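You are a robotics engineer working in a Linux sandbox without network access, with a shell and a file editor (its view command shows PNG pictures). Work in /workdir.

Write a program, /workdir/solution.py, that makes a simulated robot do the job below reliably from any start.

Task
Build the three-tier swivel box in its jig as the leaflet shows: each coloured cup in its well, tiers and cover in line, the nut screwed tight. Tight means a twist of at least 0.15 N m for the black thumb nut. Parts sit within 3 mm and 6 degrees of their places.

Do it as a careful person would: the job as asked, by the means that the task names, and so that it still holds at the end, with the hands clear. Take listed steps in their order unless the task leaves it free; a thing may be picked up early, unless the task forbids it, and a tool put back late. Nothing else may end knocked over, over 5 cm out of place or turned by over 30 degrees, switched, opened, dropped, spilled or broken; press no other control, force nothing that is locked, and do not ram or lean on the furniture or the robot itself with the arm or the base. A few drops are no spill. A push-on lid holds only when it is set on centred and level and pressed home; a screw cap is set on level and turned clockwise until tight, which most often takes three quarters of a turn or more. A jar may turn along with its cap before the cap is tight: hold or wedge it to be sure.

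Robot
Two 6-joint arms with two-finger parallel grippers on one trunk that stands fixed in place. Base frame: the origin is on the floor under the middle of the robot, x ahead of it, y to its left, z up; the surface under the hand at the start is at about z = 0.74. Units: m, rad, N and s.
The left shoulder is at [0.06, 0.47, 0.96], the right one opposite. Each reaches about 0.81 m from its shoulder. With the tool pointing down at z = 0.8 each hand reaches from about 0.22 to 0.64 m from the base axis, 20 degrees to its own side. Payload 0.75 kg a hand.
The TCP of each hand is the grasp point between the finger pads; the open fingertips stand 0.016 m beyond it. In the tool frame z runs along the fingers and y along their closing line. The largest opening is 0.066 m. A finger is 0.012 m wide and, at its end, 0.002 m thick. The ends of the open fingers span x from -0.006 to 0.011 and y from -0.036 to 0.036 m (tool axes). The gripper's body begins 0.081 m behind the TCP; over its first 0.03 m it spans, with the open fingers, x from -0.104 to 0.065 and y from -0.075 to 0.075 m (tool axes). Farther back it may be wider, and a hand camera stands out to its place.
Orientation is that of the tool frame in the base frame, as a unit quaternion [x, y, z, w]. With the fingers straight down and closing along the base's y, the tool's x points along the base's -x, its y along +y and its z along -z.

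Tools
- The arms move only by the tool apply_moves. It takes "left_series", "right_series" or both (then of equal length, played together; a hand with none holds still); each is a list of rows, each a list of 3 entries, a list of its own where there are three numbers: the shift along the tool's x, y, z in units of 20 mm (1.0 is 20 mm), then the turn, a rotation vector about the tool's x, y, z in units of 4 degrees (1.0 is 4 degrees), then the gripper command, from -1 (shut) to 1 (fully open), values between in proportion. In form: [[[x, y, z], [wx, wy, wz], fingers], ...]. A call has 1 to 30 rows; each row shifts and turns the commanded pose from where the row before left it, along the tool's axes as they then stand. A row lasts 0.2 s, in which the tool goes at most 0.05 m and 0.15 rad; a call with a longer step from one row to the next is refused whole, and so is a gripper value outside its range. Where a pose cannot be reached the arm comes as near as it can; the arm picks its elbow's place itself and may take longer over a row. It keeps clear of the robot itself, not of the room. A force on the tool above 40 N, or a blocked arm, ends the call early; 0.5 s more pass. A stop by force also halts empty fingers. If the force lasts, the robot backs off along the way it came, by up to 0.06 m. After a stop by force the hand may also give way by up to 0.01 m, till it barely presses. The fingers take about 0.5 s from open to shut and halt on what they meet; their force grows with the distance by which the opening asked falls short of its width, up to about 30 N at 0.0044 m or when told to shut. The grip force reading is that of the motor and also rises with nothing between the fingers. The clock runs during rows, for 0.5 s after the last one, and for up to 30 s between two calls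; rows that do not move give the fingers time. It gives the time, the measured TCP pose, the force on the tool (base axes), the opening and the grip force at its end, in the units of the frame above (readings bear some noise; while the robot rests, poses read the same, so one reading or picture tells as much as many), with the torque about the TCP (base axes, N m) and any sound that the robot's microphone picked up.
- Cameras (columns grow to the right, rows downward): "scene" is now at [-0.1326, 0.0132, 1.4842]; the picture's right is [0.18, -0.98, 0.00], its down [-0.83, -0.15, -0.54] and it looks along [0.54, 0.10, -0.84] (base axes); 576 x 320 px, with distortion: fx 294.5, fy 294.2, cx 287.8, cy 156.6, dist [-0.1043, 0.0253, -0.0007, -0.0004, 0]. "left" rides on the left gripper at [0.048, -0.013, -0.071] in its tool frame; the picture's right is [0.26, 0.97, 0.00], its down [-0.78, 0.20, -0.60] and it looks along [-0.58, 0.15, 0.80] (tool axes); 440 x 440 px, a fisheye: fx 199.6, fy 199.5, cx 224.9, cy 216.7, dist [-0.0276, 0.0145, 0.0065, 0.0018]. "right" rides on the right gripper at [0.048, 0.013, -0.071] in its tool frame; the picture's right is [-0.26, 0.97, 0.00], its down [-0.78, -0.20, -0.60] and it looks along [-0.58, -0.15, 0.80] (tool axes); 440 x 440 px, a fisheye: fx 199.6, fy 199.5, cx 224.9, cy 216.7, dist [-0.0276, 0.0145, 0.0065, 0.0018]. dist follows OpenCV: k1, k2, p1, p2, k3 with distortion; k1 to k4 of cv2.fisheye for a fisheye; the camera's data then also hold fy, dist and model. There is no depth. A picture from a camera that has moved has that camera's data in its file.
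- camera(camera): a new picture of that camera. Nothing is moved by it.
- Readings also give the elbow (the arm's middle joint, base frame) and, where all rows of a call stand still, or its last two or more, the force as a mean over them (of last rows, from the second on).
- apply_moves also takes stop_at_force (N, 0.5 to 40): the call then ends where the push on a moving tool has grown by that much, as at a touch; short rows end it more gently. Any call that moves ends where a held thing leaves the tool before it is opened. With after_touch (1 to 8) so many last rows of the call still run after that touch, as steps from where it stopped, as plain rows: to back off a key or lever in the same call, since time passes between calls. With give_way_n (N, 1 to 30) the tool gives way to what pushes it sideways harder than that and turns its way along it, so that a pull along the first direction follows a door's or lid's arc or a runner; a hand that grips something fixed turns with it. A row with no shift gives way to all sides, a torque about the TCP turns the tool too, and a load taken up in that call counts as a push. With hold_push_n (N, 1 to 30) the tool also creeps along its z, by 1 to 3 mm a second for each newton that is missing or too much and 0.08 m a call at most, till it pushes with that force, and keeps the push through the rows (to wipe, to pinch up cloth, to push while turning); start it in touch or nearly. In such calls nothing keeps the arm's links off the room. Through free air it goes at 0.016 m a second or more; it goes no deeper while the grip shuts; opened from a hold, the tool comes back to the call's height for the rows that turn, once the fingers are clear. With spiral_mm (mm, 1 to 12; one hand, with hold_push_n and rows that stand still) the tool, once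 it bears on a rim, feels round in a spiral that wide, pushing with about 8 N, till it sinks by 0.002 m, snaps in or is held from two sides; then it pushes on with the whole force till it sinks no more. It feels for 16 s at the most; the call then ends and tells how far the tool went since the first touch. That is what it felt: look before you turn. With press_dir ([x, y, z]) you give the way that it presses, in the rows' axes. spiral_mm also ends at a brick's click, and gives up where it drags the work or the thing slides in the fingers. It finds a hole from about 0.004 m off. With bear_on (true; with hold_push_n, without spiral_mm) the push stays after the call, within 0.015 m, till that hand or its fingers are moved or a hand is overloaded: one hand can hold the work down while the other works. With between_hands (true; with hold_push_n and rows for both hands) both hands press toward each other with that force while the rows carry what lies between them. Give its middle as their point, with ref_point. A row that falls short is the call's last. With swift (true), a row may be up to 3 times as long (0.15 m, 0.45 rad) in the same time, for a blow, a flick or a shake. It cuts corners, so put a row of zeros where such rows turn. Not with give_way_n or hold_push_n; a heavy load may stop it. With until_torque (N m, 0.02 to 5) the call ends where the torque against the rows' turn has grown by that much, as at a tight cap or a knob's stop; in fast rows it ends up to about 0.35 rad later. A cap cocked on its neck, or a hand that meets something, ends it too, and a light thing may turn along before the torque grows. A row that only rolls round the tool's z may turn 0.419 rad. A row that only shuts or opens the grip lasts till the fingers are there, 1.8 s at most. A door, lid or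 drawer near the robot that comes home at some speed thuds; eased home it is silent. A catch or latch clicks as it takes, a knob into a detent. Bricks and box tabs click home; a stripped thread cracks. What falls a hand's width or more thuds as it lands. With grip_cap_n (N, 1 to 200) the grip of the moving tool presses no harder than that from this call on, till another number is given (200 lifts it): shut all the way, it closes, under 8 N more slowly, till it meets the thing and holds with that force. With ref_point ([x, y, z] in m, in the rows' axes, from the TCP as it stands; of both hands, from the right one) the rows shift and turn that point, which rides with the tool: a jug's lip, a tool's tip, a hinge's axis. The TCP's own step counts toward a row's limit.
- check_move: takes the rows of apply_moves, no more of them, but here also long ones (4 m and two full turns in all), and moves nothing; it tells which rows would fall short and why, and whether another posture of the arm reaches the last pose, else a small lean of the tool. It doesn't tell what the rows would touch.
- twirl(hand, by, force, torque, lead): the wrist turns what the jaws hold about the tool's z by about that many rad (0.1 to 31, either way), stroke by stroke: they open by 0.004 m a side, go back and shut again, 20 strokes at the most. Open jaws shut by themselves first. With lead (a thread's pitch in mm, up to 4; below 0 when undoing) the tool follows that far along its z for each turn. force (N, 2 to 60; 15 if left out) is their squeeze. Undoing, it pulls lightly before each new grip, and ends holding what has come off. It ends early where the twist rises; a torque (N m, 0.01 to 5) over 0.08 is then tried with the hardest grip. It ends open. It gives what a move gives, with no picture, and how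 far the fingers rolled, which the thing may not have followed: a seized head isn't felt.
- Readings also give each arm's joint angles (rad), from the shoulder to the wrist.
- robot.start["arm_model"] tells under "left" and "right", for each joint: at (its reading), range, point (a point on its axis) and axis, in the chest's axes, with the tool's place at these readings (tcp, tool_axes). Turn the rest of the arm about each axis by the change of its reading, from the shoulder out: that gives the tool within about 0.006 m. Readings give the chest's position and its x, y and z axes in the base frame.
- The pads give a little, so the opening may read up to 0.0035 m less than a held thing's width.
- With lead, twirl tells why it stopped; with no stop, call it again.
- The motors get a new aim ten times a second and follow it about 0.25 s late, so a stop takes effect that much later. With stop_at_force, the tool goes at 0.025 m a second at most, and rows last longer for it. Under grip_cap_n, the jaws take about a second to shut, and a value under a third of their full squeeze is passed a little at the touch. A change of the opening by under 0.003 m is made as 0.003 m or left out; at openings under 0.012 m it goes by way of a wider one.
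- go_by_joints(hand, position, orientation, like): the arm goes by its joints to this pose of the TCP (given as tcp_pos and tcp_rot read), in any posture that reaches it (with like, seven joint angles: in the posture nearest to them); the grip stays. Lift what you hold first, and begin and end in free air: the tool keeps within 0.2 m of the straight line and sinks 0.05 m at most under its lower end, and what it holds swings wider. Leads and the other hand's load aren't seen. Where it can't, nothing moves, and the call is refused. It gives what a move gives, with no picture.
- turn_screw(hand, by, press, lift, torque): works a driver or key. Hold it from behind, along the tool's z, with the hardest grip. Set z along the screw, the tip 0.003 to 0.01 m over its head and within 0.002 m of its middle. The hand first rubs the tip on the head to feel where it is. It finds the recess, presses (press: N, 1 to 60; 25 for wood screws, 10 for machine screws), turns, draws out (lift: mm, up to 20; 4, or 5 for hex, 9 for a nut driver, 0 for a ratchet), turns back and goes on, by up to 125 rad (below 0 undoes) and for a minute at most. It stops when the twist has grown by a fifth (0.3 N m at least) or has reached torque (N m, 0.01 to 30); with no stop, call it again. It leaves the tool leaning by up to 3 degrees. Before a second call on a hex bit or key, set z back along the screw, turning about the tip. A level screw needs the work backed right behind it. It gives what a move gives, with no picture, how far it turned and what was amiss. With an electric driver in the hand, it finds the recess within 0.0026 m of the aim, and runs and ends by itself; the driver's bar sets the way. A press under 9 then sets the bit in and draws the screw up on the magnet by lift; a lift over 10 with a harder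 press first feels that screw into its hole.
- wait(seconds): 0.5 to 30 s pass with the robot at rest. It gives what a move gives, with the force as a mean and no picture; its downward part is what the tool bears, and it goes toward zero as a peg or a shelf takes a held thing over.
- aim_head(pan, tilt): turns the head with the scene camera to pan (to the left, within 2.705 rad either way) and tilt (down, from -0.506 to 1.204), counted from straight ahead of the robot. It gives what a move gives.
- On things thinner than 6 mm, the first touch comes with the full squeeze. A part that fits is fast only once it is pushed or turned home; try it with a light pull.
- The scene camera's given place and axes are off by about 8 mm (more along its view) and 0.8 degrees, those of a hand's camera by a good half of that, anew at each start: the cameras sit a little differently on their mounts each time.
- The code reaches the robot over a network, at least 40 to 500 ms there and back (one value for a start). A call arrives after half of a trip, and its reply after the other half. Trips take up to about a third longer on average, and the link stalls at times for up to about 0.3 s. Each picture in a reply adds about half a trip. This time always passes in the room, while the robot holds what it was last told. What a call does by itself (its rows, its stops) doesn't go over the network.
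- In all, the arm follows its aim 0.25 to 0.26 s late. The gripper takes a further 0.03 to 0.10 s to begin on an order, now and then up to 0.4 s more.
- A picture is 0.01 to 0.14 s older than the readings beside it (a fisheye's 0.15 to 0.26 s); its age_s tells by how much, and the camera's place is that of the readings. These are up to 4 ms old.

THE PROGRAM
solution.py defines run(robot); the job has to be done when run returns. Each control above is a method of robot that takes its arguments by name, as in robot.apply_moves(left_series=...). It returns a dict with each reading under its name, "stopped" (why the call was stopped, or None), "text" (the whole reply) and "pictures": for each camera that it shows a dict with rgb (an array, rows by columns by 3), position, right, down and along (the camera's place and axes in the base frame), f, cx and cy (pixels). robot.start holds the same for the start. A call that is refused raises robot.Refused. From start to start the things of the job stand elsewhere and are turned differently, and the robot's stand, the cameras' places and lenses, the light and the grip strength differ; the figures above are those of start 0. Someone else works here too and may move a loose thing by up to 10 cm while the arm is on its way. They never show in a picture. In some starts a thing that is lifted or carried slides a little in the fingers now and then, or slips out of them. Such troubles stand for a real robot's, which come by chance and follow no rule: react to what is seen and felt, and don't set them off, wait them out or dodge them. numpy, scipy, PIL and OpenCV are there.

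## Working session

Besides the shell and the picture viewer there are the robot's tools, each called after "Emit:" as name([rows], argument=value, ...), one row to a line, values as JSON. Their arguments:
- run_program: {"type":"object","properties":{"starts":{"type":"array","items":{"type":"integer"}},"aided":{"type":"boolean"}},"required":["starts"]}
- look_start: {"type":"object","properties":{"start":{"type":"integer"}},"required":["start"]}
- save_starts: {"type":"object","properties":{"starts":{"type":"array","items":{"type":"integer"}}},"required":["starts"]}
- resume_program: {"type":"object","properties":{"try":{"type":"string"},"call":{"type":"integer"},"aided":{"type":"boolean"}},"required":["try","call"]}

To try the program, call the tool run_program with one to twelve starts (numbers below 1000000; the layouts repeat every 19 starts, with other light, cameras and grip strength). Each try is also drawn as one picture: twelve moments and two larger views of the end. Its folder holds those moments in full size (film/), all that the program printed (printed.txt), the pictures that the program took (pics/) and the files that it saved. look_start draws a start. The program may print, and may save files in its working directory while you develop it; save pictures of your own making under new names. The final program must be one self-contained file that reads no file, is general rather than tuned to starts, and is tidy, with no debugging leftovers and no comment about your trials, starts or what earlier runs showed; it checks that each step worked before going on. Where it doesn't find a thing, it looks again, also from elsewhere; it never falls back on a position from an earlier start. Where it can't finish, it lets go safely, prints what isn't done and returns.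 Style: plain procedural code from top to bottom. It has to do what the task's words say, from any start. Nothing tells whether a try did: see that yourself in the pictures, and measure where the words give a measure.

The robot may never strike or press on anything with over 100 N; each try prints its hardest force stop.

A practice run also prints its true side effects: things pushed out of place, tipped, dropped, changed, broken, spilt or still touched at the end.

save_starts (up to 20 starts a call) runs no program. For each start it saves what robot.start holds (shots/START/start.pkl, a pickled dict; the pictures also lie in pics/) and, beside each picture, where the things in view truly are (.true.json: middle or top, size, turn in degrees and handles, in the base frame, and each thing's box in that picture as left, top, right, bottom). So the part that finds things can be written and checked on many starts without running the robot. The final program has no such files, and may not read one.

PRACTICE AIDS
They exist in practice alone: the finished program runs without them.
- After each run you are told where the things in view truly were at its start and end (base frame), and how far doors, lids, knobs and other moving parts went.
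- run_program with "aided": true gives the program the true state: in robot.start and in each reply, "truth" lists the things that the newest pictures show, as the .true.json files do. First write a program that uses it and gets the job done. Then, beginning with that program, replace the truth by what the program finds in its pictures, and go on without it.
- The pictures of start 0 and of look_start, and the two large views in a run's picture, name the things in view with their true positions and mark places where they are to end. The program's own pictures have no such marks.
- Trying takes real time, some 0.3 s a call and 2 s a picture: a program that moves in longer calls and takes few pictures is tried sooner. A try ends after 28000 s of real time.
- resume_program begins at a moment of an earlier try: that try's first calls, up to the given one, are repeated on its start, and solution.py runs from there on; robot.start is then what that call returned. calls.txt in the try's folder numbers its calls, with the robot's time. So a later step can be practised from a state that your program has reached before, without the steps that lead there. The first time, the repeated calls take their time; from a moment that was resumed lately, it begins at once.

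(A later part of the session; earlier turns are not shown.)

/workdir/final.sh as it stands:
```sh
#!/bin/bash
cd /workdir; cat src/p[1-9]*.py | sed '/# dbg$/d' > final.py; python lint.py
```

```bash
cd /workdir; ./final.sh; cp final.py solution.py; wc -l solution.py; sed -n 330,700p solution.py
```

```text
unused set()
let_go shadow  unused  undefined {'trouble'}
run shadow  unused  undefined {'trouble'}
long [] lines 1949
no doc ['frame', 'shift', 'inv', 'wrap', 'yaw_of', 'lean_of', 'upright', 'apart', 'shoulder', 'tool', 'line', 'ring', 'rim', 'uprights', 'corners', 'lathe', 'jig_shape', 'slab_shape', 'in_view', 'given_pose', 'new_arm', 'go_by_joints', 'move', 'set_fingers', 'place_picture', 'cells', 'footprint', 'disc', 'unlike_table', 'colour_at', 'hand_cloud', 'part_cloud', 'lift_needed', 'open_for', 'cheapest', 'least', 'parking_pose', 'park', 'holds', 'hole_of', 'run']
1948 solution.py
    loop = np.vstack([loop, loop[:1]])
    length = np.r_[0, np.cumsum(np.linalg.norm(np.cross(np.diff(loop, axis=0), view), axis=1))]
    along = np.arange(0, length[-1], step) + np.array([[-0.6 * step], [0], [0.6 * step]])
    before, here, after = np.stack([np.interp(along % length[-1], length, c) for c in loop.T], -1)
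    return np.c_[here, (after - before) / np.linalg.norm(after - before, axis=1)[:, None]]


def outline(picture, shape, pose, blocks):
    """Visible edge points of a shape at `pose` (camera frame), with their pixels and normals."""
    eye = inv(pose)[:3, 3]
    edges = np.vstack([shape["edges"]] + [silhouette(body, eye) for body in shape["rounds"]])
    for planes in shape["solids"]:
        edges = edges[~hidden(edges[:, :3], eye, planes)]
    for place, planes in blocks:
        local = inv(place)
        edges = edges[~hidden(at(local @ pose, edges[:, :3]), local[:3, 3], planes)]
    points = at(pose, edges[:, :3])
    pixels = project(picture, points)
    way = (project(picture, at(pose, edges[:, :3] + 1e-4 * edges[:, 3:])) - pixels) / 1e-4
    size = np.linalg.norm(way, axis=1)
    good = in_view(picture, pixels) & (points[:, 2] > 0.01)
    good &= size > 0.12 * picture["f"] / np.linalg.norm(points, axis=1)
    return edges[good, :3], pixels[good], way[good, ::-1] * [-1, 1] / size[good, None]


def features(picture):
    """Brightness and two colour contrasts, all logarithmic so that the light matters little."""
    if "features" not in picture:
        red, green, blue = np.moveaxis(np.log(picture["rgb"].astype(np.float32) + 40), 2, 0)
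        picture["features"] = np.dstack([(red + green + blue) / 3, 0.8 * (blue - red), green - (red + blue) / 2])
    return picture["features"]


def edges_across(picture, pixels, normals, reach):
    """Offsets and strengths of the four best edges along each normal."""
    steps = np.arange(-reach - 2, reach + 2.01, 0.5)
    profile = 0
    for aside in (-1.5, -0.5, 0.5, 1.5):
        spots = np.float32((pixels + aside * normals[:, ::-1] * [1, -1])[:, None] + steps[:, None] * normals[:, None])
        profile = profile + cv2.remap(features(picture), spots, None, cv2.INTER_CUBIC, None, cv2.BORDER_REPLICATE)
    slope = np.linalg.norm(gaussian_filter1d(profile / 2, 1.2, axis=1, order=1)[:, 3:-3], axis=2)
    before, here, after = slope[:, :-2], slope[:, 1:-1], slope[:, 2:]
    peaks = np.where((here > before) & (here >= after), here, 0)
    offsets = steps[4:-4] + 0.25 * (before - after) / np.minimum(before - 2 * here + after, -1e-9)
    best = np.argsort(-peaks, axis=1)[:, :4]
    strengths = np.take_along_axis(peaks, best, 1)
    return np.where(strengths > 0, np.take_along_axis(offsets, best, 1), 99), strengths


def pixel_slopes(picture, pose, points):
    """How the points' pixels move with each of the six nudges of the pose."""
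    moved = np.array([project(picture, at(pose @ nudge(step), points)) for step in np.eye(7, 6) * 1e-5])
    return np.moveaxis(moved[:6] - moved[6], 0, -1) / 1e-5


def refine(picture, shape, guess, doubt, blocks, start=None, reaches=(4, 2.5, 2)):
    """The pose near `guess` that lays the shape's edges best on the picture's; None if it is out of sight."""
    prior = np.linalg.inv(doubt)
    pose = guess if start is None else start
    for reach in reaches:
        points, pixels, normals = outline(picture, shape, pose, blocks)
        if len(points) < 12:
            return None
        offsets, strengths = edges_across(picture, pixels, normals, reach)
        slopes = np.einsum("nk,nkj->nj", normals, pixel_slopes(picture, pose, points))
        belief = strengths ** 2 / (strengths ** 2 + 0.04 ** 2) * (0.3 + 0.7 * strengths / (strengths[:, :1] + 1e-9))
        share = 1 / np.exp(-cdist(pixels, pixels, "sqeuclidean") / 2.5).sum(1)
        so_far, step = gap(guess, pose), np.zeros(6)
        for sigma in np.geomspace(reach / 2, max(0.45, reach / 6), 6):
            weights = belief * np.exp(-0.5 * ((offsets - (slopes @ step)[:, None]) / sigma) ** 2)
            weights *= share[:, None] / (weights.sum(1, keepdims=True) + 0.1)
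            trust = 0.3 / max(sigma, 0.5) ** 2
            info = trust * slopes.T @ (slopes * weights.sum(1)[:, None])
            step = np.linalg.solve(info + prior, trust * slopes.T @ (weights * offsets).sum(1) - prior @ so_far)
        pose = pose @ nudge(step)
    off = gap(guess, pose)
    return {"pose": pose, "info": info, "pull": prior @ off, "surprise": off @ prior @ off,
            "score": weights.sum() / share.sum(), "size": share.sum(), "points": points}


def evidence(fit):
    """How much of a picture's edges a fit explains, less what it claims in vain and how far it strays."""
    return (fit["score"] - 0.45) * fit["size"] - 0.25 * fit["surprise"]


def edge_maps(picture):
    """For twelve directions, how much each pixel looks like an edge across that direction."""
    if "edge maps" not in picture:
        smooth = cv2.GaussianBlur(features(picture), (0, 0), 0.8)
        gx, gy = cv2.Sobel(smooth, -1, 1, 0) / 8, cv2.Sobel(smooth, -1, 0, 1) / 8
        xx, xy, yy = (gx * gx).sum(2), (gx * gy).sum(2), (gy * gy).sum(2)
        strength = np.sqrt(xx + yy) / (np.sqrt(xx + yy) + 0.05)
        agree = (((xx - yy) * np.cos(a) + 2 * xy * np.sin(a)) / (xx + yy + 1e-9) for a in np.arange(12) * np.pi / 6)
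        picture["edge maps"] = np.float16([cv2.GaussianBlur(a.clip(0, 1) ** 4 * strength, (0, 0), 1) for a in agree])
    return picture["edge maps"]


def edge_rates(maps, layer, pixels, slopes, steps):
    """How well the pixels lie on edges once each of the steps has moved them."""
    u, v = np.moveaxis(np.float32(pixels[:, :, None] + 0.5) + slopes @ np.float32(steps.T), 1, 0).astype(np.int32)
    return maps[layer, v.clip(0, maps.shape[1] - 1), u.clip(0, maps.shape[2] - 1)].mean(0, np.float32)


def search(picture, shape, guess, doubt, blocks, draws=3000, tries=3):
    """Like refine, but first tries many poses within the doubt."""
    points, pixels, normals = outline(picture, shape, guess, blocks)
    if len(points) < 12:
        return None
    points, pixels, normals = [rows[::max(1, len(rows) // 150)] for rows in (points, pixels, normals)]
    maps = edge_maps(picture)
    layer = np.round(np.arctan2(normals[:, 1], normals[:, 0]) * 12 / np.pi).astype(int)[:, None] % 12
    root = np.linalg.cholesky(doubt)
    slopes = np.float32(pixel_slopes(picture, guess, points) @ root)
    random = np.random.default_rng(0)
    pool = 1.2 * random.normal(size=(1, draws, 6))
    for scatter in (0.5, 0.3, 0.2, 0.1, 0):
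        flat = pool.reshape(-1, 6)
        rates = np.concatenate([edge_rates(maps, layer, pixels, slopes, flat[first:first + 1000])
                                for first in range(0, len(flat), 1000)])
        rates = (rates - 0.002 * (flat ** 2).sum(1)).reshape(len(pool), -1)
        if len(pool) == 1:
            leaders = flat[np.argsort(-rates[0])[:30]]
        else:
            leaders = pool[np.arange(len(pool)), rates.argmax(1)][np.argsort(-rates.max(1))]
        pool = leaders[:, None] + scatter * random.normal(size=(30, 30, 6)) * np.linspace(0, 1.4, 30)[:, None]
    fits, tried = [], []
    for leader in leaders:
        across = np.einsum("nk,nkj,j->n", normals, slopes, leader)
        if len(tried) < tries and all(np.std(across - other) > 1.2 for other in tried):
            tried.append(across)
            fits.append(refine(picture, shape, guess, doubt, blocks, guess @ nudge(root @ leader)))
    return max(filter(None, fits), key=evidence, default=None)


# ---------------------------------------------------------------- moving

FULL_OPENING = 0.066


def sag(hand, q):
    """How far each joint hangs beyond its command under the arm's own weight."""
    upper, fore = np.sin(q[1] + UPPER_BEND), np.sin(q[1] + q[2])
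    tip = forward(hand, q * [0, 1, 1, 1, 1, 1])[0][0, 2]
    return np.array([0, 12 * upper + 16 * fore + 2 * tip, 5 * fore + tip, 0, 4 * tip, 0]) / 1000


def friction(hand, q):
    """How far each joint trails its command while it moves."""
    return np.array([2.5, 7.5 + 550 * sag(hand, q)[1], 7, 2.5, 3.5, 3]) / 1000


def note_readings(arm, reply):
    """Keep the joint angles (sharpened by the finer reading of the tool's place), the opening, and the
    twist about the upright that the last joint's torque stands for."""
    hand = arm["hand"]
    q = np.delete(reply[hand + "_joint angles"], 2)
    pose, screws = forward(hand, q)
    slopes = screws[:3] + np.cross(screws[3:].T, pose[:3, 3]).T
    rest = reply[hand + "_tcp_pos"] - pose[:3, 3]
    arm["q"] = q + slopes.T @ np.linalg.solve(slopes @ slopes.T + 0.04 * np.eye(3), rest)
    arm["opening"] = reply[hand + "_gripper_width"]
    arm["twist"] = reply[hand + "_ft_torque"] @ pose[:3, 2] / pose[2, 2]


def resting_command(arm):
    """The commanded pose under which the arm hangs where it is."""
    return forward(arm["hand"], arm["q"] - sag(arm["hand"], arm["q"]))[0]


def new_arm(robot, hand):
    arm = {"robot": robot, "hand": hand, "grip": 1.0, "way": np.zeros(6), "held": None, "parked": False,
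           "errors": np.zeros(15), "sightings": []}
    note_readings(arm, robot.start)
    arm["command"] = resting_command(arm)
    arm["given mount"] = inv(forward(hand, arm["q"])[0]) @ given_pose(robot.start["pictures"][hand])
    return arm


def between(arm, start, end, step=0.03, swing=0.11):
    """Poses from start to end. The wrist goes straight and the hand turns the way its last joint allows."""
    wrists = [at(pose, (0, 0, -WRIST_TO_TCP)) for pose in (start, end)]
    bearings = [np.arctan2(*(wrist - shoulder(arm["hand"]))[1::-1]) for wrist in wrists]
    headings = [bearing + wrap(yaw_of(pose) - bearing) for bearing, pose in zip(bearings, (start, end))]
    leans = [turn(2, -heading) @ frame(rotation=pose[:3, :3]) for heading, pose in zip(headings, (start, end))]
    change, swivel = gap(*leans), headings[1] - headings[0]
    distance = max(np.linalg.norm(wrists[1] - wrists[0]), np.linalg.norm(end[:3, 3] - start[:3, 3]))
    count = int(max(1, np.ceil(distance / step), np.ceil(np.hypot(swivel, np.linalg.norm(change)) / swing)))
    return [frame(wrists[0] + share * (wrists[1] - wrists[0])) @ turn(2, headings[0] + share * swivel) @ leans[0]
            @ nudge(share * change) @ shift(z=WRIST_TO_TCP) for share in np.arange(1, count + 1) / count]


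def rows_to(command, goal, grip):
    """Rows of apply_moves that lead from one commanded pose to the next, with the pose after each."""
    step = gap(command, goal)
    count = int(max(1, np.ceil(np.linalg.norm(step[:3]) / 0.048), np.ceil(np.linalg.norm(step[3:]) / 0.145)))
    poses = [command @ nudge(step * k / count) for k in range(count + 1)]
    steps = [gap(a, b) for a, b in zip(poses, poses[1:])]
    return [([list(s[:3] / 0.02), list(s[3:] / (4 * DEG)), grip], pose) for s, pose in zip(steps, poses[1:])]


def send(arm, rows, **options):
    """Run rows and take note of the readings; gives the reply."""
    reply = arm["robot"].apply_moves(**{arm["hand"] + "_series": rows}, **options)
    note_readings(arm, reply)
    if "commanded pose is now the measured" in reply["text"]:
        arm["command"] = resting_command(arm)
    return reply


def follow(arm, poses, rest=0, slack=0.0012, free=True, **options):
    """Lead the tool through true poses. Each joint is commanded ahead by what friction and weight hold it back.

    Where a move through free air ends tells what the command really is. Gives why it stopped, if it did.
    """
    hand, start = arm["hand"], arm["q"]
    lead = inverse(hand, arm["command"]) - start + sag(hand, start)
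    rows, command, before, way = [], arm["command"], start, np.zeros(6)
    for pose in poses:
        q = joints_for(arm, pose)
        moving = np.abs(q - before) > slack / len(poses)
        way = np.where(moving, np.sign(q - before), way)
        lead = np.where(moving, way * friction(hand, q), lead)
        aim = np.clip(q - sag(hand, q) + lead, JOINT_LOW - 0.1, JOINT_HIGH + 0.02)
        rows += rows_to(command, forward(hand, aim)[0], arm["grip"])
        command, before = rows[-1][1], q
    rows += rows_to(command, command, arm["grip"]) * rest
    arm["way"] = np.where(way, way, arm["way"])
    for first in range(0, len(rows), 30):
        arm["command"] = rows[first:first + 30][-1][1]
        reply = send(arm, [row for row, _ in rows[first:first + 30]], **options)
        if reply["stopped"]:
            return reply["stopped"]
    if free:
        aim, band = inverse(hand, arm["command"]), friction(hand, arm["q"])
        lag = arm["q"] - aim - sag(hand, arm["q"])
        error = np.where((arm["q"] - start) * way > 0.002, lag + way * band, lag - lag.clip(-band, band))
        arm["command"] = forward(hand, aim + error.clip(-0.03, 0.03))[0]
    return None


def go_by_joints(arm, q):
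    pose = forward(arm["hand"], q)[0]
    note_readings(arm, arm["robot"].go_by_joints(
        hand=arm["hand"], position=list(pose[:3, 3]), orientation=list(Rotation.from_matrix(pose[:3, :3]).as_quat()),
        like=list(np.insert(q, 2, 0))))
    arm["command"] = resting_command(arm)


def move(arm, goal, step=0.03, **options):
    return follow(arm, between(arm, tool(arm), goal, step), **options)


def miss(arm, goal, point=np.eye(4)):
    """How far a point that rides with the tool is from where the goal would put it."""
    return (tool(arm) @ point)[:3, 3] - (goal @ point)[:3, 3]


def settle(arm, goal, within, point=np.eye(4), tries=6):
    """Bring the point that near sideways. The shoulder and elbow have much play, so they are never turned back."""
    weights = 1 / np.r_[0.2 * MM, 0.2 * MM, 2 * MM, np.full(3, 0.4 * DEG)]
    for _ in range(tries):
        pose = tool(arm)
        wanted = np.r_[-miss(arm, goal, point), pose[:3, :3] @ gap(pose, goal)[3:]]
        if np.hypot(*wanted[:2]) < within and wanted[2] > -2.5 * within and np.linalg.norm(wanted[3:]) < 1.2 * DEG:
            return True
        screws = forward(arm["hand"], arm["q"] + arm["errors"][:6])[1]
        slopes = adjoint(frame(arm["errors"][6:9] - (pose @ point)[:3, 3])) @ screws * weights[:, None]
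        stiffness = np.full(6, 1 / 0.02 ** 2)
        for _ in range(3):
            step = np.linalg.solve(slopes.T @ slopes + np.diag(stiffness), slopes.T @ (weights * wanted))
            stiffness[1:3] = np.where(step * arm["way"] < 0, 1e12, stiffness)[1:3]
        follow(arm, [tool_at(arm, arm["q"] + step)], rest=1, slack=0.0005)
    return np.hypot(*miss(arm, goal, point)[:2]) < within


def set_fingers(arm, opening, **options):
    arm["grip"] = float(np.clip(2 * opening / FULL_OPENING - 1, -1, 1))
    send(arm, [[[0, 0, 0], [0, 0, 0], arm["grip"]]], **options)


# ---------------------------------------------------------------- calibration
# An arm's errors are six joint offsets, a shift of its shoulder and a nudge of its camera.

def fit_mount(arm, picture):
    """Find the camera's true seat from the open fingers in its picture."""
    picture = dict(picture, features=features(dict(picture)) * np.float32([0.35, 0.1, 0.1]))
    doubt = spread((2.8, 2.8, 7), 0.35, arm["given mount"])
    fit = search(picture, finger_shape(arm["opening"]), inv(arm["given mount"]), doubt, [], tries=4)
    good = fit is not None and fit["score"] > 0.55
    arm["mount"] = inv(fit["pose"]) if good else arm["given mount"]
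    if good:
        doubt = np.linalg.inv(np.linalg.inv(doubt) + fit["info"]) + spread(0.4, 0.1)
    into_camera = adjoint(inv(arm["mount"]))
    arm["prior"] = np.diag(np.r_[3.5 * DEG, np.full(5, 2.5 * DEG), 0.02, 0.02, 0.006, np.zeros(6)] ** 2)
    arm["prior"][9:, 9:] = into_camera @ doubt @ into_camera.T
    arm["doubt"] = arm["prior"]


def camera_at(arm, q):
    """The camera's true pose, and how it moves (in world axes) with each of the arm's errors."""
    errors = arm["errors"]
    pose, screws = forward(arm["hand"], q + errors[:6])
    base = frame(errors[6:9])
    camera = base @ pose @ arm["mount"] @ nudge(errors[9:])
    return camera, np.c_[adjoint(base) @ screws, np.eye(6, 3), adjoint(camera)]


def take_picture(arm):
    """A hand camera's picture, with its true pose, the doubt about that, and what the hand itself hides."""
    picture = dict(arm["robot"].camera(camera=arm["hand"])["pictures"][arm["hand"]])
    q = inverse(arm["hand"], given_pose(picture) @ inv(arm["given mount"]))
    picture["q"] = arm["q"] = arm["q"] + wrap(q - arm["q"])
    place_picture(arm, picture)
    seat = inv(picture["pose"]) @ picture["tool"]
    picture["blocks"] = [(seat, PALM_SOLID)] + [(seat @ shift(y=side * arm["opening"] / 2), planes)
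                                               for side in (-1, 1) for planes in FINGER_SOLIDS[side]]
    return picture


def place_picture(arm, picture):
    picture["pose"], slopes = camera_at(arm, picture["q"])
    picture["tool"] = tool_at(arm, picture["q"])
    picture["doubt"] = slopes @ arm["doubt"] @ slopes.T + spread(0.4, 0.15, picture["tool"])


def doubt_at(picture, pose):
    """The camera's doubt, as doubt about a thing at this pose."""
    into_pose = adjoint(inv(pose))
    return into_pose @ picture["doubt"] @ into_pose.T


def calibrate(arm, jig, picture, fit):
    """Add a sighting of the jig, and solve for the errors that explain all sightings best."""
    soften = np.linalg.inv(np.eye(6) + fit["info"] @ spread(0.3, 0.1, inv(jig) @ picture["tool"]))
    arm["sightings"].append((picture["q"], fit["pose"], soften @ fit["info"], soften @ fit["pull"]))
    prior = np.linalg.inv(arm["prior"])
    for stage in range(4):
        info, pull = prior, -prior @ arm["errors"]
        for q, seen, weight, bias in arm["sightings"]:
            camera, slopes = camera_at(arm, q)
            slopes = -adjoint(inv(jig)) @ slopes
            off = gap(seen, inv(camera) @ jig)
            trust = 1 / (1 + off @ weight @ off / 20) if stage > 1 else 1
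            info = info + trust * slopes.T @ weight @ slopes
            pull = pull + trust * slopes.T @ (bias - weight @ off)
        arm["doubt"] = np.linalg.inv(info)
        arm["errors"] = arm["errors"] + arm["doubt"] @ pull
    place_picture(arm, picture)


# ---------------------------------------------------------------- finding things on the table

CELL = 2 * MM
MAP_CORNER = np.array([0.08, -0.7])
MAP_SIZE = (420, 700)
MAP_POINTS = np.dstack([*(np.indices(MAP_SIZE) * CELL + MAP_CORNER[:, None, None]), np.full(MAP_SIZE, TABLE)])
CUP_HUES = {"red": 209, "orange": 186, "yellow": 160, "green": 75, "blue": -9, "purple": 277}


def cells(points):
    return np.clip(np.round((points[..., :2] - MAP_CORNER) / CELL).astype(int), 0, np.array(MAP_SIZE) - 1)


def footprint(points):
    return cv2.convexHull(np.int32(cells(points)[:, ::-1]))


def disc(radius):
    return cv2.getStructuringElement(cv2.MORPH_ELLIPSE, (2 * round(radius / CELL) + 1,) * 2)
```

Emit:
run_program(starts=[2000,2001,2002,2003,2004,2005,2006,2007,2008,2009])

```text
start 2000: the program ran to its end; ended at 1009 s after 583 calls; force stops 0; side effects: none; picture: runs/041_start2000/film.png
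truly, at the start (base frame, m): pale tier middle [0.578, 0.077, 0.751], turned -135.0 degrees; dark tier middle [0.681, -0.395, 0.751], turned -139.0 degrees; swivel cover middle [0.59, -0.273, 0.746], turned -9.0 degrees; little lacquered cup middle [0.622, 0.206, 0.748], turned 92.0 degrees; little lacquered cup middle [0.461, 0.089, 0.748], turned -151.0 degrees; little lacquered cup middle [0.471, -0.196, 0.748], turned 170.0 degrees; little lacquered cup middle [0.338, 0.174, 0.748], turned 15.0 degrees; little lacquered cup middle [0.35, -0.001, 0.748], turned 22.0 degrees; little lacquered cup middle [0.463, -0.121, 0.748], turned -53.0 degrees; brass collar middle [0.342, -0.178, 0.744], turned -167.0 degrees; black thumb nut middle [0.447, -0.306, 0.752], turned -179.0 degrees; bottom tier middle [0.55, -0.12, 0.793], turned -90.0 degrees
truly, at the end (base frame, m): pale tier middle [0.55, -0.12, 0.778], turned -91.0 degrees; dark tier middle [0.55, -0.12, 0.801], turned -91.0 degrees; swivel cover middle [0.55, -0.12, 0.819], turned -90.0 degrees; little lacquered cup middle [0.551, -0.084, 0.756], turned 40.0 degrees; little lacquered cup middle [0.55, -0.13, 0.756], turned 121.0 degrees; little lacquered cup middle [0.55, -0.083, 0.802], turned -2.0 degrees; little lacquered cup middle [0.549, -0.129, 0.802], turned -37.0 degrees; black thumb nut middle [0.55, -0.17, 0.845], turned 139.0 degrees
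truly, parts that move: door lever turns from 0 (shut) to 40 (open) degrees: -0 at the start, -0 to -0 on the way, -0 at the end
The box is built and the nut is tight.

start 2001: the program ran to its end; ended at 1103 s after 614 calls; force stops 0; side effects: none; picture: runs/041_start2001/film.png
truly, at the start (base frame, m): pale tier middle [0.494, 0.166, 0.751], turned -102.0 degrees; dark tier middle [0.42, -0.226, 0.751], turned -101.0 degrees; swivel cover middle [0.313, -0.102, 0.746], turned 77.0 degrees; little lacquered cup middle [0.397, 0.165, 0.748], turned 149.0 degrees; little lacquered cup middle [0.477, 0.277, 0.748], turned -168.0 degrees; little lacquered cup middle [0.574, 0.126, 0.748], turned -83.0 degrees; little lacquered cup middle [0.407, -0.079, 0.748], turned -175.0 degrees; little lacquered cup middle [0.306, 0.195, 0.748], turned 151.0 degrees; little lacquered cup middle [0.557, 0.282, 0.748], turned -91.0 degrees; black thumb nut middle [0.374, 0.063, 0.752], turned -20.0 degrees; bottom tier middle [0.5, -0.02, 0.793], turned -90.0 degrees; leaflet middle [0.719, 0.058, 0.873], turned -91.0 degrees
truly, at the end (base frame, m): pale tier middle [0.5, -0.02, 0.778], turned -91.0 degrees; dark tier middle [0.5, -0.02, 0.801], turned -91.0 degrees; swivel cover middle [0.5, -0.02, 0.819], turned -91.0 degrees; little lacquered cup middle [0.5, 0.016, 0.802], turned -148.0 degrees; little lacquered cup middle [0.5, -0.029, 0.802], turned -91.0 degrees; brass collar middle [0.5, -0.069, 0.829], turned 105.0 degrees; black thumb nut middle [0.499, -0.069, 0.845], turned -84.0 degrees; stepped roof middle [0.4, -0.64, 0.769], turned -90.0 degrees; grooved post middle [0.55, -0.512, 0.797], turned -90.0 degrees; grooved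 post middle [0.55, -0.577, 0.797], turned 0.0 degrees
truly, parts that move: door lever turns from 0 (shut) to 40 (open) degrees: -0 at the start, -0 to -0 on the way, -0 at the end
The box is built and the nut is tight.

start 2002: the program ran to its end; ended at 892 s after 566 calls; force stops 0; side effects: none; picture: runs/041_start2002/film.png
truly, at the start (base frame, m): pale tier middle [0.532, 0.227, 0.751], turned -171.0 degrees; dark tier middle [0.437, -0.237, 0.751], turned 84.0 degrees; swivel cover middle [0.252, -0.276, 0.746], turned -153.0 degrees; little lacquered cup middle [0.28, 0.345, 0.748], turned 71.0 degrees; little lacquered cup middle [0.257, 0.15, 0.748], turned -167.0 degrees; little lacquered cup middle [0.48, -0.042, 0.748], turned -101.0 degrees; little lacquered cup middle [0.413, -0.138, 0.748], turned 95.0 degrees; little lacquered cup middle [0.31, -0.104, 0.748], turned 101.0 degrees; little lacquered cup middle [0.285, 0.059, 0.748], turned 53.0 degrees; brass collar middle [0.264, -0.054, 0.744], turned 168.0 degrees; black thumb nut middle [0.28, -0.161, 0.752], turned 118.0 degrees; bottom tier middle [0.4, -0.02, 0.793], turned -90.0 degrees; leaflet middle [0.632, -0.082, 0.873], turned -92.0 degrees; grooved post middle [0.45, -0.512, 0.797], turned -90.0 degrees
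truly, at the end (base frame, m): pale tier middle [0.4, -0.02, 0.778], turned -91.0 degrees; dark tier middle [0.4, -0.02, 0.801], turned -91.0 degrees; swivel cover middle [0.4, -0.02, 0.819], turned -91.0 degrees; brass collar middle [0.399, -0.069, 0.829], turned 98.0 degrees; black thumb nut middle [0.4, -0.07, 0.845], turned 61.0 degrees; grooved post middle [0.45, -0.512, 0.797], turned -90.0 degrees; grooved post middle [0.45, -0.578, 0.797], turned 0.0 degrees; stepped roof middle [0.3, -0.64, 0.769], turned -90.0 degrees; grooved post middle [0.45, -0.642, 0.797], turned -90.0 degrees; post holder middle [0.45, -0.61, 0.75], turned -90.0 degrees; grooved post middle [0.45, -0.707, 0.797], turned 180.0 degrees
The box is built and the nut is tight.

start 2003: the program ran to its end; ended at 1145 s after 681 calls; force stops 0; side effects: none; picture: runs/041_start2003/film.png
truly, at the start (base frame, m): pale tier middle [0.564, 0.27, 0.751], turned -32.0 degrees; dark tier middle [0.574, -0.174, 0.751], turned 108.0 degrees; swivel cover middle [0.396, -0.34, 0.746], turned 64.0 degrees; little lacquered cup middle [0.389, 0.155, 0.748], turned 15.0 degrees; little lacquered cup middle [0.388, -0.057, 0.748], turned 6.0 degrees; little lacquered cup middle [0.441, -0.176, 0.748], turned -91.0 degrees; little lacquered cup middle [0.418, 0.085, 0.748], turned -173.0 degrees; little lacquered cup middle [0.408, 0.232, 0.748], turned -87.0 degrees; little lacquered cup middle [0.519, 0.129, 0.748], turned 106.0 degrees; black thumb nut middle [0.356, -0.159, 0.752], turned -3.0 degrees; bottom tier middle [0.5, -0.02, 0.793], turned -90.0 degrees
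truly, at the end (base frame, m): pale tier middle [0.5, -0.019, 0.778], turned -91.0 degrees; dark tier middle [0.5, -0.019, 0.801], turned -91.0 degrees; swivel cover middle [0.5, -0.019, 0.819], turned -91.0 degrees; brass collar middle [0.499, -0.069, 0.829], turned 177.0 degrees; black thumb nut middle [0.5, -0.07, 0.845], turned -62.0 degrees; stepped roof middle [0.4, -0.64, 0.769], turned -90.0 degrees; grooved post middle [0.55, -0.512, 0.797], turned -90.0 degrees; grooved post middle [0.55, -0.577, 0.797], turned 0.0 degrees
truly, parts that move: door lever turns from 0 (shut) to 40 (open) degrees: -0 at the start, -0 to -0 on the way, -0 at the end
The box is built and the nut is tight.

start 2004: the program ran to its end; ended at 1109 s after 651 calls; force stops 0; side effects: none; picture: runs/041_start2004/film.png
truly, at the start (base frame, m): pale tier middle [0.379, 0.385, 0.751], turned 33.0 degrees; dark tier middle [0.548, -0.146, 0.751], turned 152.0 degrees; swivel cover middle [0.371, -0.163, 0.746], turned 150.0 degrees; little lacquered cup middle [0.387, 0.203, 0.748], turned 97.0 degrees; little lacquered cup middle [0.311, 0.004, 0.748], turned 159.0 degrees; little lacquered cup middle [0.587, 0.149, 0.748], turned -32.0 degrees; little lacquered cup middle [0.315, 0.134, 0.748], turned -161.0 degrees; little lacquered cup middle [0.59, 0.084, 0.748], turned -146.0 degrees; little lacquered cup middle [0.564, 0.229, 0.748], turned 75.0 degrees; brass collar middle [0.39, 0.065, 0.744], turned -85.0 degrees; black thumb nut middle [0.566, -0.27, 0.752], turned -72.0 degrees; bottom tier middle [0.5, 0.03, 0.793], turned -90.0 degrees
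truly, at the end (base frame, m): pale tier middle [0.5, 0.03, 0.778], turned -91.0 degrees; dark tier middle [0.5, 0.03, 0.801], turned -91.0 degrees; swivel cover middle [0.5, 0.03, 0.819], turned -91.0 degrees; brass collar middle [0.5, -0.02, 0.829], turned -120.0 degrees; black thumb nut middle [0.499, -0.02, 0.845], turned -95.0 degrees; stepped roof middle [0.4, -0.59, 0.769], turned -90.0 degrees; grooved post middle [0.55, -0.462, 0.797], turned -90.0 degrees; grooved post middle [0.55, -0.528, 0.797], turned 0.0 degrees; grooved post middle [0.55, -0.592, 0.797], turned -90.0 degrees
truly, parts that move: door lever turns from 0 (shut) to 40 (open) degrees: -0 at the start, -0 to -0 on the way, -0 at the end
The box is built and the nut is tight.

start 2005: the program ran to its end; ended at 857 s after 538 calls; force stops 0; side effects: none; picture: runs/041_start2005/film.png
truly, at the start (base frame, m): pale tier middle [0.432, 0.149, 0.751], turned -100.0 degrees; dark tier middle [0.552, -0.271, 0.751], turned -83.0 degrees; swivel cover middle [0.369, -0.322, 0.746], turned 91.0 degrees; little lacquered cup middle [0.351, 0.273, 0.748], turned 35.0 degrees; little lacquered cup middle [0.342, 0.135, 0.748], turned -106.0 degrees; little lacquered cup middle [0.377, 0.035, 0.748], turned 124.0 degrees; little lacquered cup middle [0.567, -0.136, 0.748], turned -52.0 degrees; little lacquered cup middle [0.579, 0.116, 0.748], turned 89.0 degrees; little lacquered cup middle [0.488, 0.3, 0.748], turned -118.0 degrees; brass collar middle [0.478, -0.229, 0.744], turned 84.0 degrees; black thumb nut middle [0.64, -0.312, 0.752], turned -177.0 degrees; bottom tier middle [0.5, -0.07, 0.793], turned -90.0 degrees; grooved post middle [0.55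, -0.562, 0.797], turned -90.0 degrees; leaflet middle [0.75, -0.008, 0.873], turned -90.0 degrees
truly, at the end (base frame, m): pale tier middle [0.5, -0.07, 0.778], turned -91.0 degrees; dark tier middle [0.5, -0.07, 0.801], turned -91.0 degrees; swivel cover middle [0.5, -0.07, 0.819], turned -90.0 degrees; brass collar middle [0.5, -0.12, 0.829], turned 135.0 degrees; black thumb nut middle [0.499, -0.12, 0.845], turned 158.0 degrees; grooved post middle [0.55, -0.562, 0.797], turned -90.0 degrees; stepped roof middle [0.4, -0.69, 0.769], turned -90.0 degrees
truly, parts that move: door lever turns from 0 (shut) to 40 (open) degrees: -0 at the start, -0 to -0 on the way, -0 at the end
The box is built and the nut is tight.

start 2006: the program ran to its end; ended at 1008 s after 639 calls; force stops 0; side effects: none; picture: runs/041_start2006/film.png
truly, at the start (base frame, m): pale tier middle [0.316, 0.007, 0.751], turned -5.0 degrees; dark tier middle [0.392, -0.141, 0.751], turned 60.0 degrees; swivel cover middle [0.42, -0.344, 0.746], turned 119.0 degrees; little lacquered cup middle [0.387, 0.262, 0.748], turned 27.0 degrees; little lacquered cup middle [0.427, 0.17, 0.748], turned -146.0 degrees; little lacquered cup middle [0.59, 0.257, 0.748], turned -97.0 degrees; little lacquered cup middle [0.528, 0.155, 0.748], turned 124.0 degrees; little lacquered cup middle [0.297, -0.13, 0.748], turned 140.0 degrees; little lacquered cup middle [0.277, 0.221, 0.748], turned -12.0 degrees; brass collar middle [0.476, -0.171, 0.744], turned -152.0 degrees; black thumb nut middle [0.515, -0.242, 0.752], turned 25.0 degrees; bottom tier middle [0.45, 0.03, 0.793], turned -90.0 degrees; leaflet middle [0.693, -0.03, 0.873], turned -92.0 degrees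; grooved post middle [0.5, -0.462, 0.797], turned -90.0 degrees
truly, at the end (base frame, m): pale tier middle [0.45, 0.03, 0.778], turned -91.0 degrees; dark tier middle [0.45, 0.03, 0.801], turned -90.0 degrees; swivel cover middle [0.45, 0.03, 0.819], turned -90.0 degrees; brass collar middle [0.45, -0.02, 0.829], turned -105.0 degrees; black thumb nut middle [0.449, -0.019, 0.845], turned -1.0 degrees; stepped roof middle [0.35, -0.59, 0.769], turned -90.0 degrees; grooved post middle [0.5, -0.462, 0.797], turned -90.0 degrees; grooved post middle [0.5, -0.527, 0.797], turned 0.0 degrees; grooved post middle [0.5, -0.592, 0.797], turned -90.0 degrees; post holder middle [0.5, -0.56, 0.75], turned -90.0 degrees; grooved post middle [0.5, -0.657, 0.797], turned -180.0 degrees
truly, parts that move: door lever turns from 0 (shut) to 40 (open) degrees: -0 at the start, -0 to -0 on the way, -0 at the end
The box is built and the nut is tight.

start 2007: the program ran to its end; ended at 1060 s after 676 calls; force stops 0; side effects: none; picture: runs/041_start2007/film.png
truly, at the start (base frame, m): pale tier middle [0.562, 0.158, 0.751], turned -142.0 degrees; dark tier middle [0.414, -0.105, 0.751], turned 2.0 degrees; swivel cover middle [0.59, -0.267, 0.746], turned 1.0 degrees; little lacquered cup middle [0.393, -0.006, 0.748], turned 64.0 degrees; little lacquered cup middle [0.348, 0.209, 0.748], turned -102.0 degrees; little lacquered cup middle [0.681, 0.257, 0.748], turned 67.0 degrees; little lacquered cup middle [0.639, -0.076, 0.748], turned -129.0 degrees; little lacquered cup middle [0.477, 0.353, 0.748], turned 21.0 degrees; little lacquered cup middle [0.556, 0.334, 0.748], turned -91.0 degrees; brass collar middle [0.437, -0.176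, 0.744], turned -147.0 degrees; black thumb nut middle [0.367, 0.083, 0.752], turned 112.0 degrees; bottom tier middle [0.55, -0.02, 0.793], turned -90.0 degrees
truly, at the end (base frame, m): pale tier middle [0.55, -0.02, 0.778], turned -91.0 degrees; dark tier middle [0.55, -0.02, 0.801], turned -91.0 degrees; swivel cover middle [0.55, -0.02, 0.819], turned -91.0 degrees; brass collar middle [0.549, -0.07, 0.829], turned -130.0 degrees; black thumb nut middle [0.549, -0.07, 0.845], turned 36.0 degrees; stepped roof middle [0.45, -0.64, 0.769], turned -90.0 degrees; grooved post middle [0.6, -0.512, 0.797], turned -90.0 degrees
truly, parts that move: door lever turns from 0 (shut) to 40 (open) degrees: -0 at the start, -0 to -0 on the way, -0 at the end
The box is built and the nut is tight.

start 2008: the program ran to its end; ended at 1120 s after 556 calls; force stops 0; side effects: none; picture: runs/041_start2008/film.png
truly, at the start (base frame, m): pale tier middle [0.343, -0.088, 0.751], turned -37.0 degrees; dark tier middle [0.479, -0.405, 0.751], turned 91.0 degrees; swivel cover middle [0.364, -0.291, 0.746], turned 103.0 degrees; little lacquered cup middle [0.244, -0.092, 0.748], turned -12.0 degrees; little lacquered cup middle [0.386, 0.094, 0.748], turned 69.0 degrees; little lacquered cup middle [0.245, 0.181, 0.748], turned 176.0 degrees; little lacquered cup middle [0.39, 0.196, 0.748], turned 147.0 degrees; little lacquered cup middle [0.355, 0.031, 0.748], turned -175.0 degrees; little lacquered cup middle [0.458, 0.077, 0.748], turned -3.0 degrees; brass collar middle [0.273, -0.259, 0.744], turned -18.0 degrees; black thumb nut middle [0.331, -0.182, 0.752], turned 160.0 degrees; bottom tier middle [0.45, -0.12, 0.793], turned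 -90.0 degrees; leaflet middle [0.657, -0.037, 0.873], turned -98.0 degrees
truly, at the end (base frame, m): pale tier middle [0.45, -0.121, 0.778], turned -91.0 degrees; dark tier middle [0.45, -0.121, 0.801], turned -91.0 degrees; swivel cover middle [0.45, -0.121, 0.819], turned -90.0 degrees; brass collar middle [0.45, -0.17, 0.829], turned -46.0 degrees; black thumb nut middle [0.45, -0.17, 0.845], turned 106.0 degrees; grooved post middle [0.5, -0.612, 0.797], turned -90.0 degrees; grooved post middle [0.5, -0.678, 0.797], turned 0.0 degrees; stepped roof middle [0.35, -0.74, 0.769], turned -90.0 degrees
truly, parts that move: door lever turns from 0 (shut) to 40 (open) degrees: -0 at the start, -0 to -0 on the way, -0 at the end
The box is built and the nut is tight.

start 2009: the program ran to its end; ended at 917 s after 554 calls; force stops 0; side effects: none; picture: runs/041_start2009/film.png
truly, at the start (base frame, m): pale tier middle [0.323, -0.109, 0.751], turned -176.0 degrees; dark tier middle [0.565, -0.403, 0.751], turned -81.0 degrees; swivel cover middle [0.361, -0.383, 0.746], turned -31.0 degrees; little lacquered cup middle [0.43, -0.255, 0.748], turned 143.0 degrees; little lacquered cup middle [0.262, 0.024, 0.748], turned 4.0 degrees; little lacquered cup middle [0.411, 0.203, 0.748], turned 88.0 degrees; little lacquered cup middle [0.271, 0.134, 0.748], turned -31.0 degrees; little lacquered cup middle [0.375, 0.034, 0.748], turned 62.0 degrees; little lacquered cup middle [0.508, 0.118, 0.748], turned -5.0 degrees; black thumb nut middle [0.309, -0.271, 0.752], turned -15.0 degrees; bottom tier middle [0.45, -0.12, 0.793], turned -90.0 degrees; grooved post middle [0.5, -0.612, 0.797], turned -90.0 degrees; leaflet middle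 [0.698, -0.102, 0.873], turned -91.0 degrees
truly, at the end (base frame, m): pale tier middle [0.45, -0.12, 0.778], turned -91.0 degrees; dark tier middle [0.45, -0.12, 0.801], turned -90.0 degrees; swivel cover middle [0.45, -0.12, 0.819], turned -90.0 degrees; brass collar middle [0.45, -0.169, 0.829], turned 111.0 degrees; black thumb nut middle [0.45, -0.17, 0.845], turned -58.0 degrees; grooved post middle [0.5, -0.612, 0.797], turned -90.0 degrees; grooved post middle [0.5, -0.678, 0.797], turned 0.0 degrees; stepped roof middle [0.35, -0.74, 0.769], turned -90.0 degrees
truly, parts that move: door lever turns from 0 (shut) to 40 (open) degrees: -0 at the start, -0 to -0 on the way, -0 at the end
The box is built and the nut is tight.
```

View /workdir/runs/041_start2000/film.png

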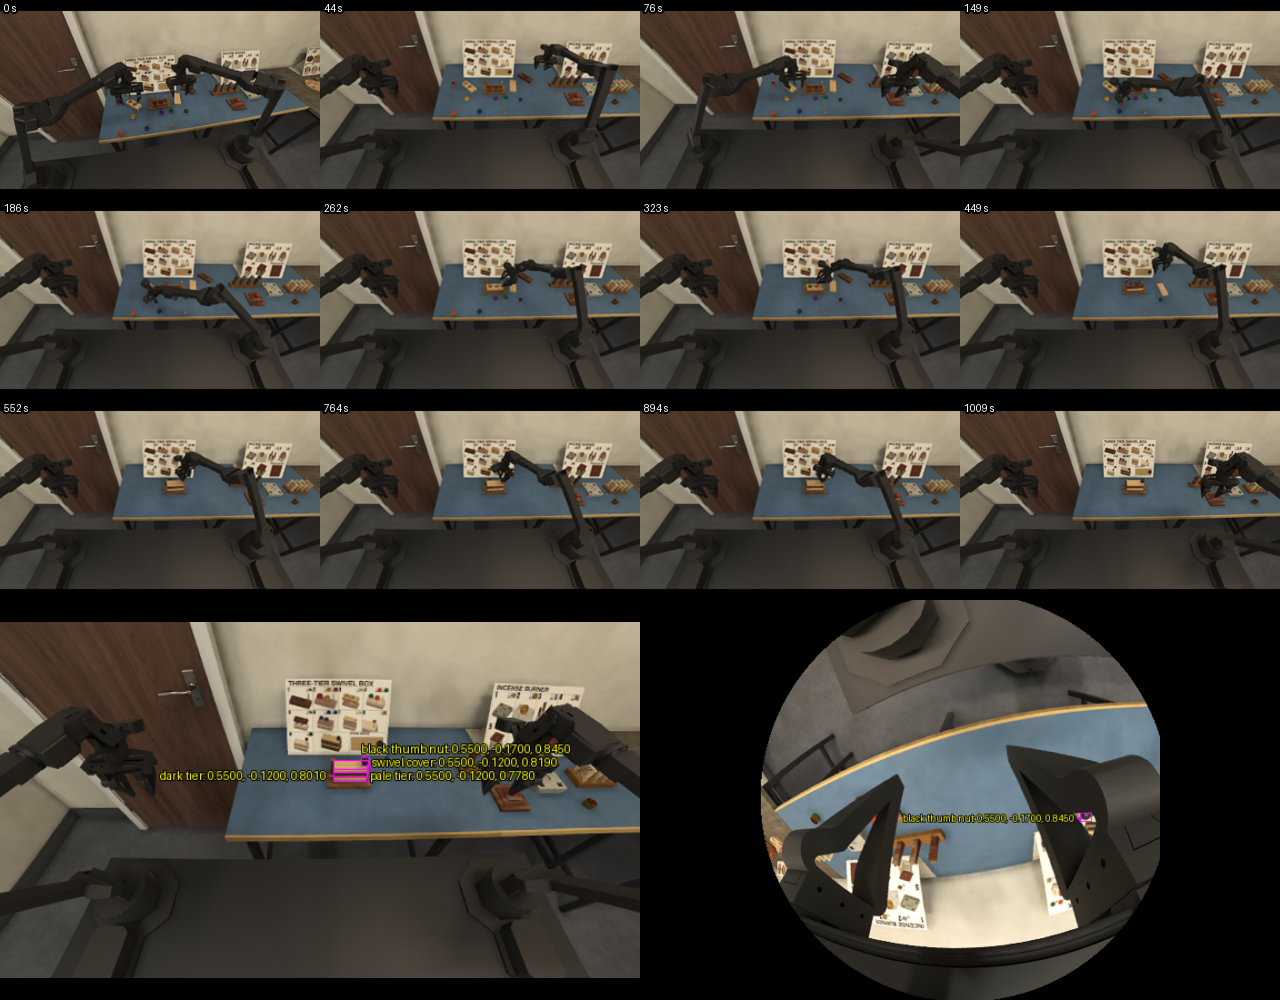

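```bash
cd /workdir; ls runs/041_start2000; ls runs/041_start2000/pics | wc -l; ls runs/041_start2000/pics | head -20; ls runs/041_start2000/film; head -30 runs/041_start2000/calls.txt | cut -c1-200; cat runs/041_start20*/printed.txt; sed -n '/^def run/,$p' solution.py
```

```text
calls.txt
film
film.png
pics
printed.txt
solution.py
294
000_left.json
000_left.png
000_right.json
000_right.png
000_scene.json
000_scene.png
006_scene.json
006_scene.png
009_right.json
009_right.png
011_right.json
011_right.png
014_right.json
014_right.png
016_right.json
016_right.png
019_right.json
019_right.png
021_right.json
021_right.png
00_0s.png
01_44s.png
02_76s.png
03_149s.png
04_186s.png
05_262s.png
06_323s.png
07_449s.png
08_552s.png
09_764s.png
10_894s.png
11_1009s.png
1 4.2 s apply_moves
2 9.7 s apply_moves
3 11.0 s aim_head
4 12.3 s wait
5 12.5 s camera
6 19.2 s apply_moves
7 19.5 s camera
8 23.4 s apply_moves
9 23.6 s camera
10 27.7 s apply_moves
11 28.0 s camera
12 32.3 s apply_moves
13 32.5 s camera
14 36.0 s apply_moves
15 36.2 s camera
16 39.6 s apply_moves
17 39.9 s camera
18 43.9 s apply_moves
19 44.1 s camera
20 47.7 s apply_moves
21 47.9 s camera
22 52.1 s apply_moves
23 58.7 s apply_moves
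24 59.0 s camera
25 63.2 s apply_moves
26 63.5 s camera
27 67.8 s apply_moves
28 68.0 s camera
29 72.1 s apply_moves
30 72.4 s camera
The box is built and the nut is tight.
The box is built and the nut is tight.
The box is built and the nut is tight.
The box is built and the nut is tight.
The box is built and the nut is tight.
The box is built and the nut is tight.
The box is built and the nut is tight.
The box is built and the nut is tight.
The box is built and the nut is tight.
The box is built and the nut is tight.
def run_down(job):
    """Screw the nut to within a turn of the collar, and see that it has come down that far."""
    for _ in range(3):
        height = screw(job, FREE_TURNS - 1)
        if height < LEVELS[4] + PITCH + 3:
            return
        job["turns"] = (POST_TOP - NUT_LEAD - height) / PITCH
    raise RuntimeError("the nut does not run down its thread")


# ---------------------------------------------------------------- the job

STEPS = [("red cup", FAR_WELL_X, 0), ("yellow cup", NEAR_WELL_X, 0), ("pale tier", 0, 0),
         ("green cup", FAR_WELL_X, 1), ("orange cup", NEAR_WELL_X, 1), ("dark tier", 0, 1),
         ("blue cup", FAR_WELL_X, 2), ("purple cup", NEAR_WELL_X, 2), ("cover", 0, 2),
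         ("collar", POST_X, 3), ("nut", POST_X, 4)]
NOWHERE = shift(2, 0, TABLE)


def set_aside(job, name):
    """Move a loose part to a free spot; False if there is no way to."""
    for _ in range(3):
        part = find(job, name)
        leg = plan_aside(job, part)
        if leg is None:
            break
        arm = use(job, leg["hand"])
        if pick(job, arm, part, leg) and put_down(job, arm, leg["to"]):
            return True
    return False


def make_room(job, name, moved):
    """Set aside the nearest loose neighbour of a part that hasn't been moved for it yet, or else drag the part out."""
    distances = {other: cdist(*[at(job["parts"][which]["pose"], part_cloud(job["parts"][which]["kind"]))
                                for which in (name, other)]).min()
                 for other, part in job["parts"].items() if part["pose"] is not None and not part["placed"]}
    for other in sorted(distances, key=distances.get):
        if other != name and other not in moved and distances[other] < 0.1:
            moved.add(other)
            if set_aside(job, other):
                return
    if not drag_out(job, find(job, name)):
        raise RuntimeError(f"the {name} is out of reach")


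def fetch_out(job, name, level):
    """Get a part away from the jig if the box would wall it in at this level."""
    for _ in range(3):
        if not hemmed_in(job, job["parts"][name], level) or set_aside(job, name) or not drag_out(job, find(job, name)):
            return
        find(job, name)


def goal_of(job, kind, x, level):
    """Where a part is let go, and how far above that the hand has to start."""
    if kind == "cup":
        return in_well(job, x, level), 0.022
    height = POST_TOP - NUT_LEAD if kind == "nut" else LEVELS[level]
    return on_post(job, kind, height, CLEAR_OF_STOP), (POST_TOP - height + 20) * MM


def install(job, name, x, level):
    """Fetch one part and put it in its place, starting over whenever it gets lost."""
    moved = set()
    for _ in range(12):
        part = find(job, name)
        leg = plan(job, part, *goal_of(job, part["kind"], x, level))
        if leg is None:
            make_room(job, name, moved)
            continue
        arm = use(job, leg["hand"])
        if not pick(job, arm, part, leg):
            continue
        if not leg["final"]:
            put_down(job, arm, leg["to"])
        elif part["kind"] == "cup":
            part["placed"] = put_in_well(job, arm, name, leg, x, level)
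        else:
            part["placed"] = put_on_post(job, arm, leg)
        if part["placed"]:
            return
    raise RuntimeError(f"the {name} was lost too often")


def build(job):
    """Put all parts in, in their order; what the growing box would wall in is fetched out beforehand."""
    for index, (name, x, level) in enumerate(STEPS):
        for later, _, _ in STEPS[index + 1:] if name in SLABS else []:
            fetch_out(job, later, level + 1)
        install(job, name, x, level)


def fasten(job):
    """Run the nut nearly down, bring the tiers in line while they still swivel, and tighten it."""
    run_down(job)
    for _ in range(3):
        square_up(job)
        if not out_of_line(job):
            break
    job["twists"] = []
    if screw(job, FREE_TURNS + 4) > LEVELS[4] + 2.5 or not is_tight(job):
        raise RuntimeError("the nut is not felt and seen to be tight")
    job["tight"] = True
    askew = out_of_line(job)
    if askew:
        raise RuntimeError("not seen in line: " + ", ".join(askew))


def let_go(job, arm):
    """Set down what the hand still holds, open it and take it clear."""
    try:
        if arm["held"]:
            put_down(job, arm, arm["held"]["pose"])
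        if not arm["parked"]:
            set_fingers(arm, FULL_OPENING)
            park(job, arm)
    except (RuntimeError, job["robot"].Refused) as trouble:
        print(f"The {arm['hand']} hand is not clear: {trouble}.")


def run(robot):
    job = {"robot": robot, "arms": {hand: new_arm(robot, hand) for hand in SIDE}, "jig": NOWHERE,
           "table": np.zeros(MAP_SIZE, bool), "ground": np.full(MAP_SIZE, TABLE, np.float32), "parts": {},
           "turns": 0.0, "twists": [], "tight": False}
    for name, _, _ in STEPS:
        job["parts"][name] = {"kind": name.split()[-1], "pose": None, "placed": False, "put back": 0, "blocked": 0,
                              "near": np.array([0.45, 0, TABLE])}
    try:
        for hand, arm in job["arms"].items():
            fit_mount(arm, robot.start["pictures"][hand])
            park(job, arm)
        survey(job)
        build(job)
        fasten(job)
        print("The box is built and the nut is tight.")
    except Exception as trouble:
        left = [f"putting in the {name}" for name, part in job["parts"].items() if not part["placed"]]
        left.append("lining up the tiers" if job["tight"] else "tightening the nut")
        print(f"Stopped: {trouble}. Not done: {', '.join(left)}.")
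    for arm in job["arms"].values():
        let_go(job, arm)
```

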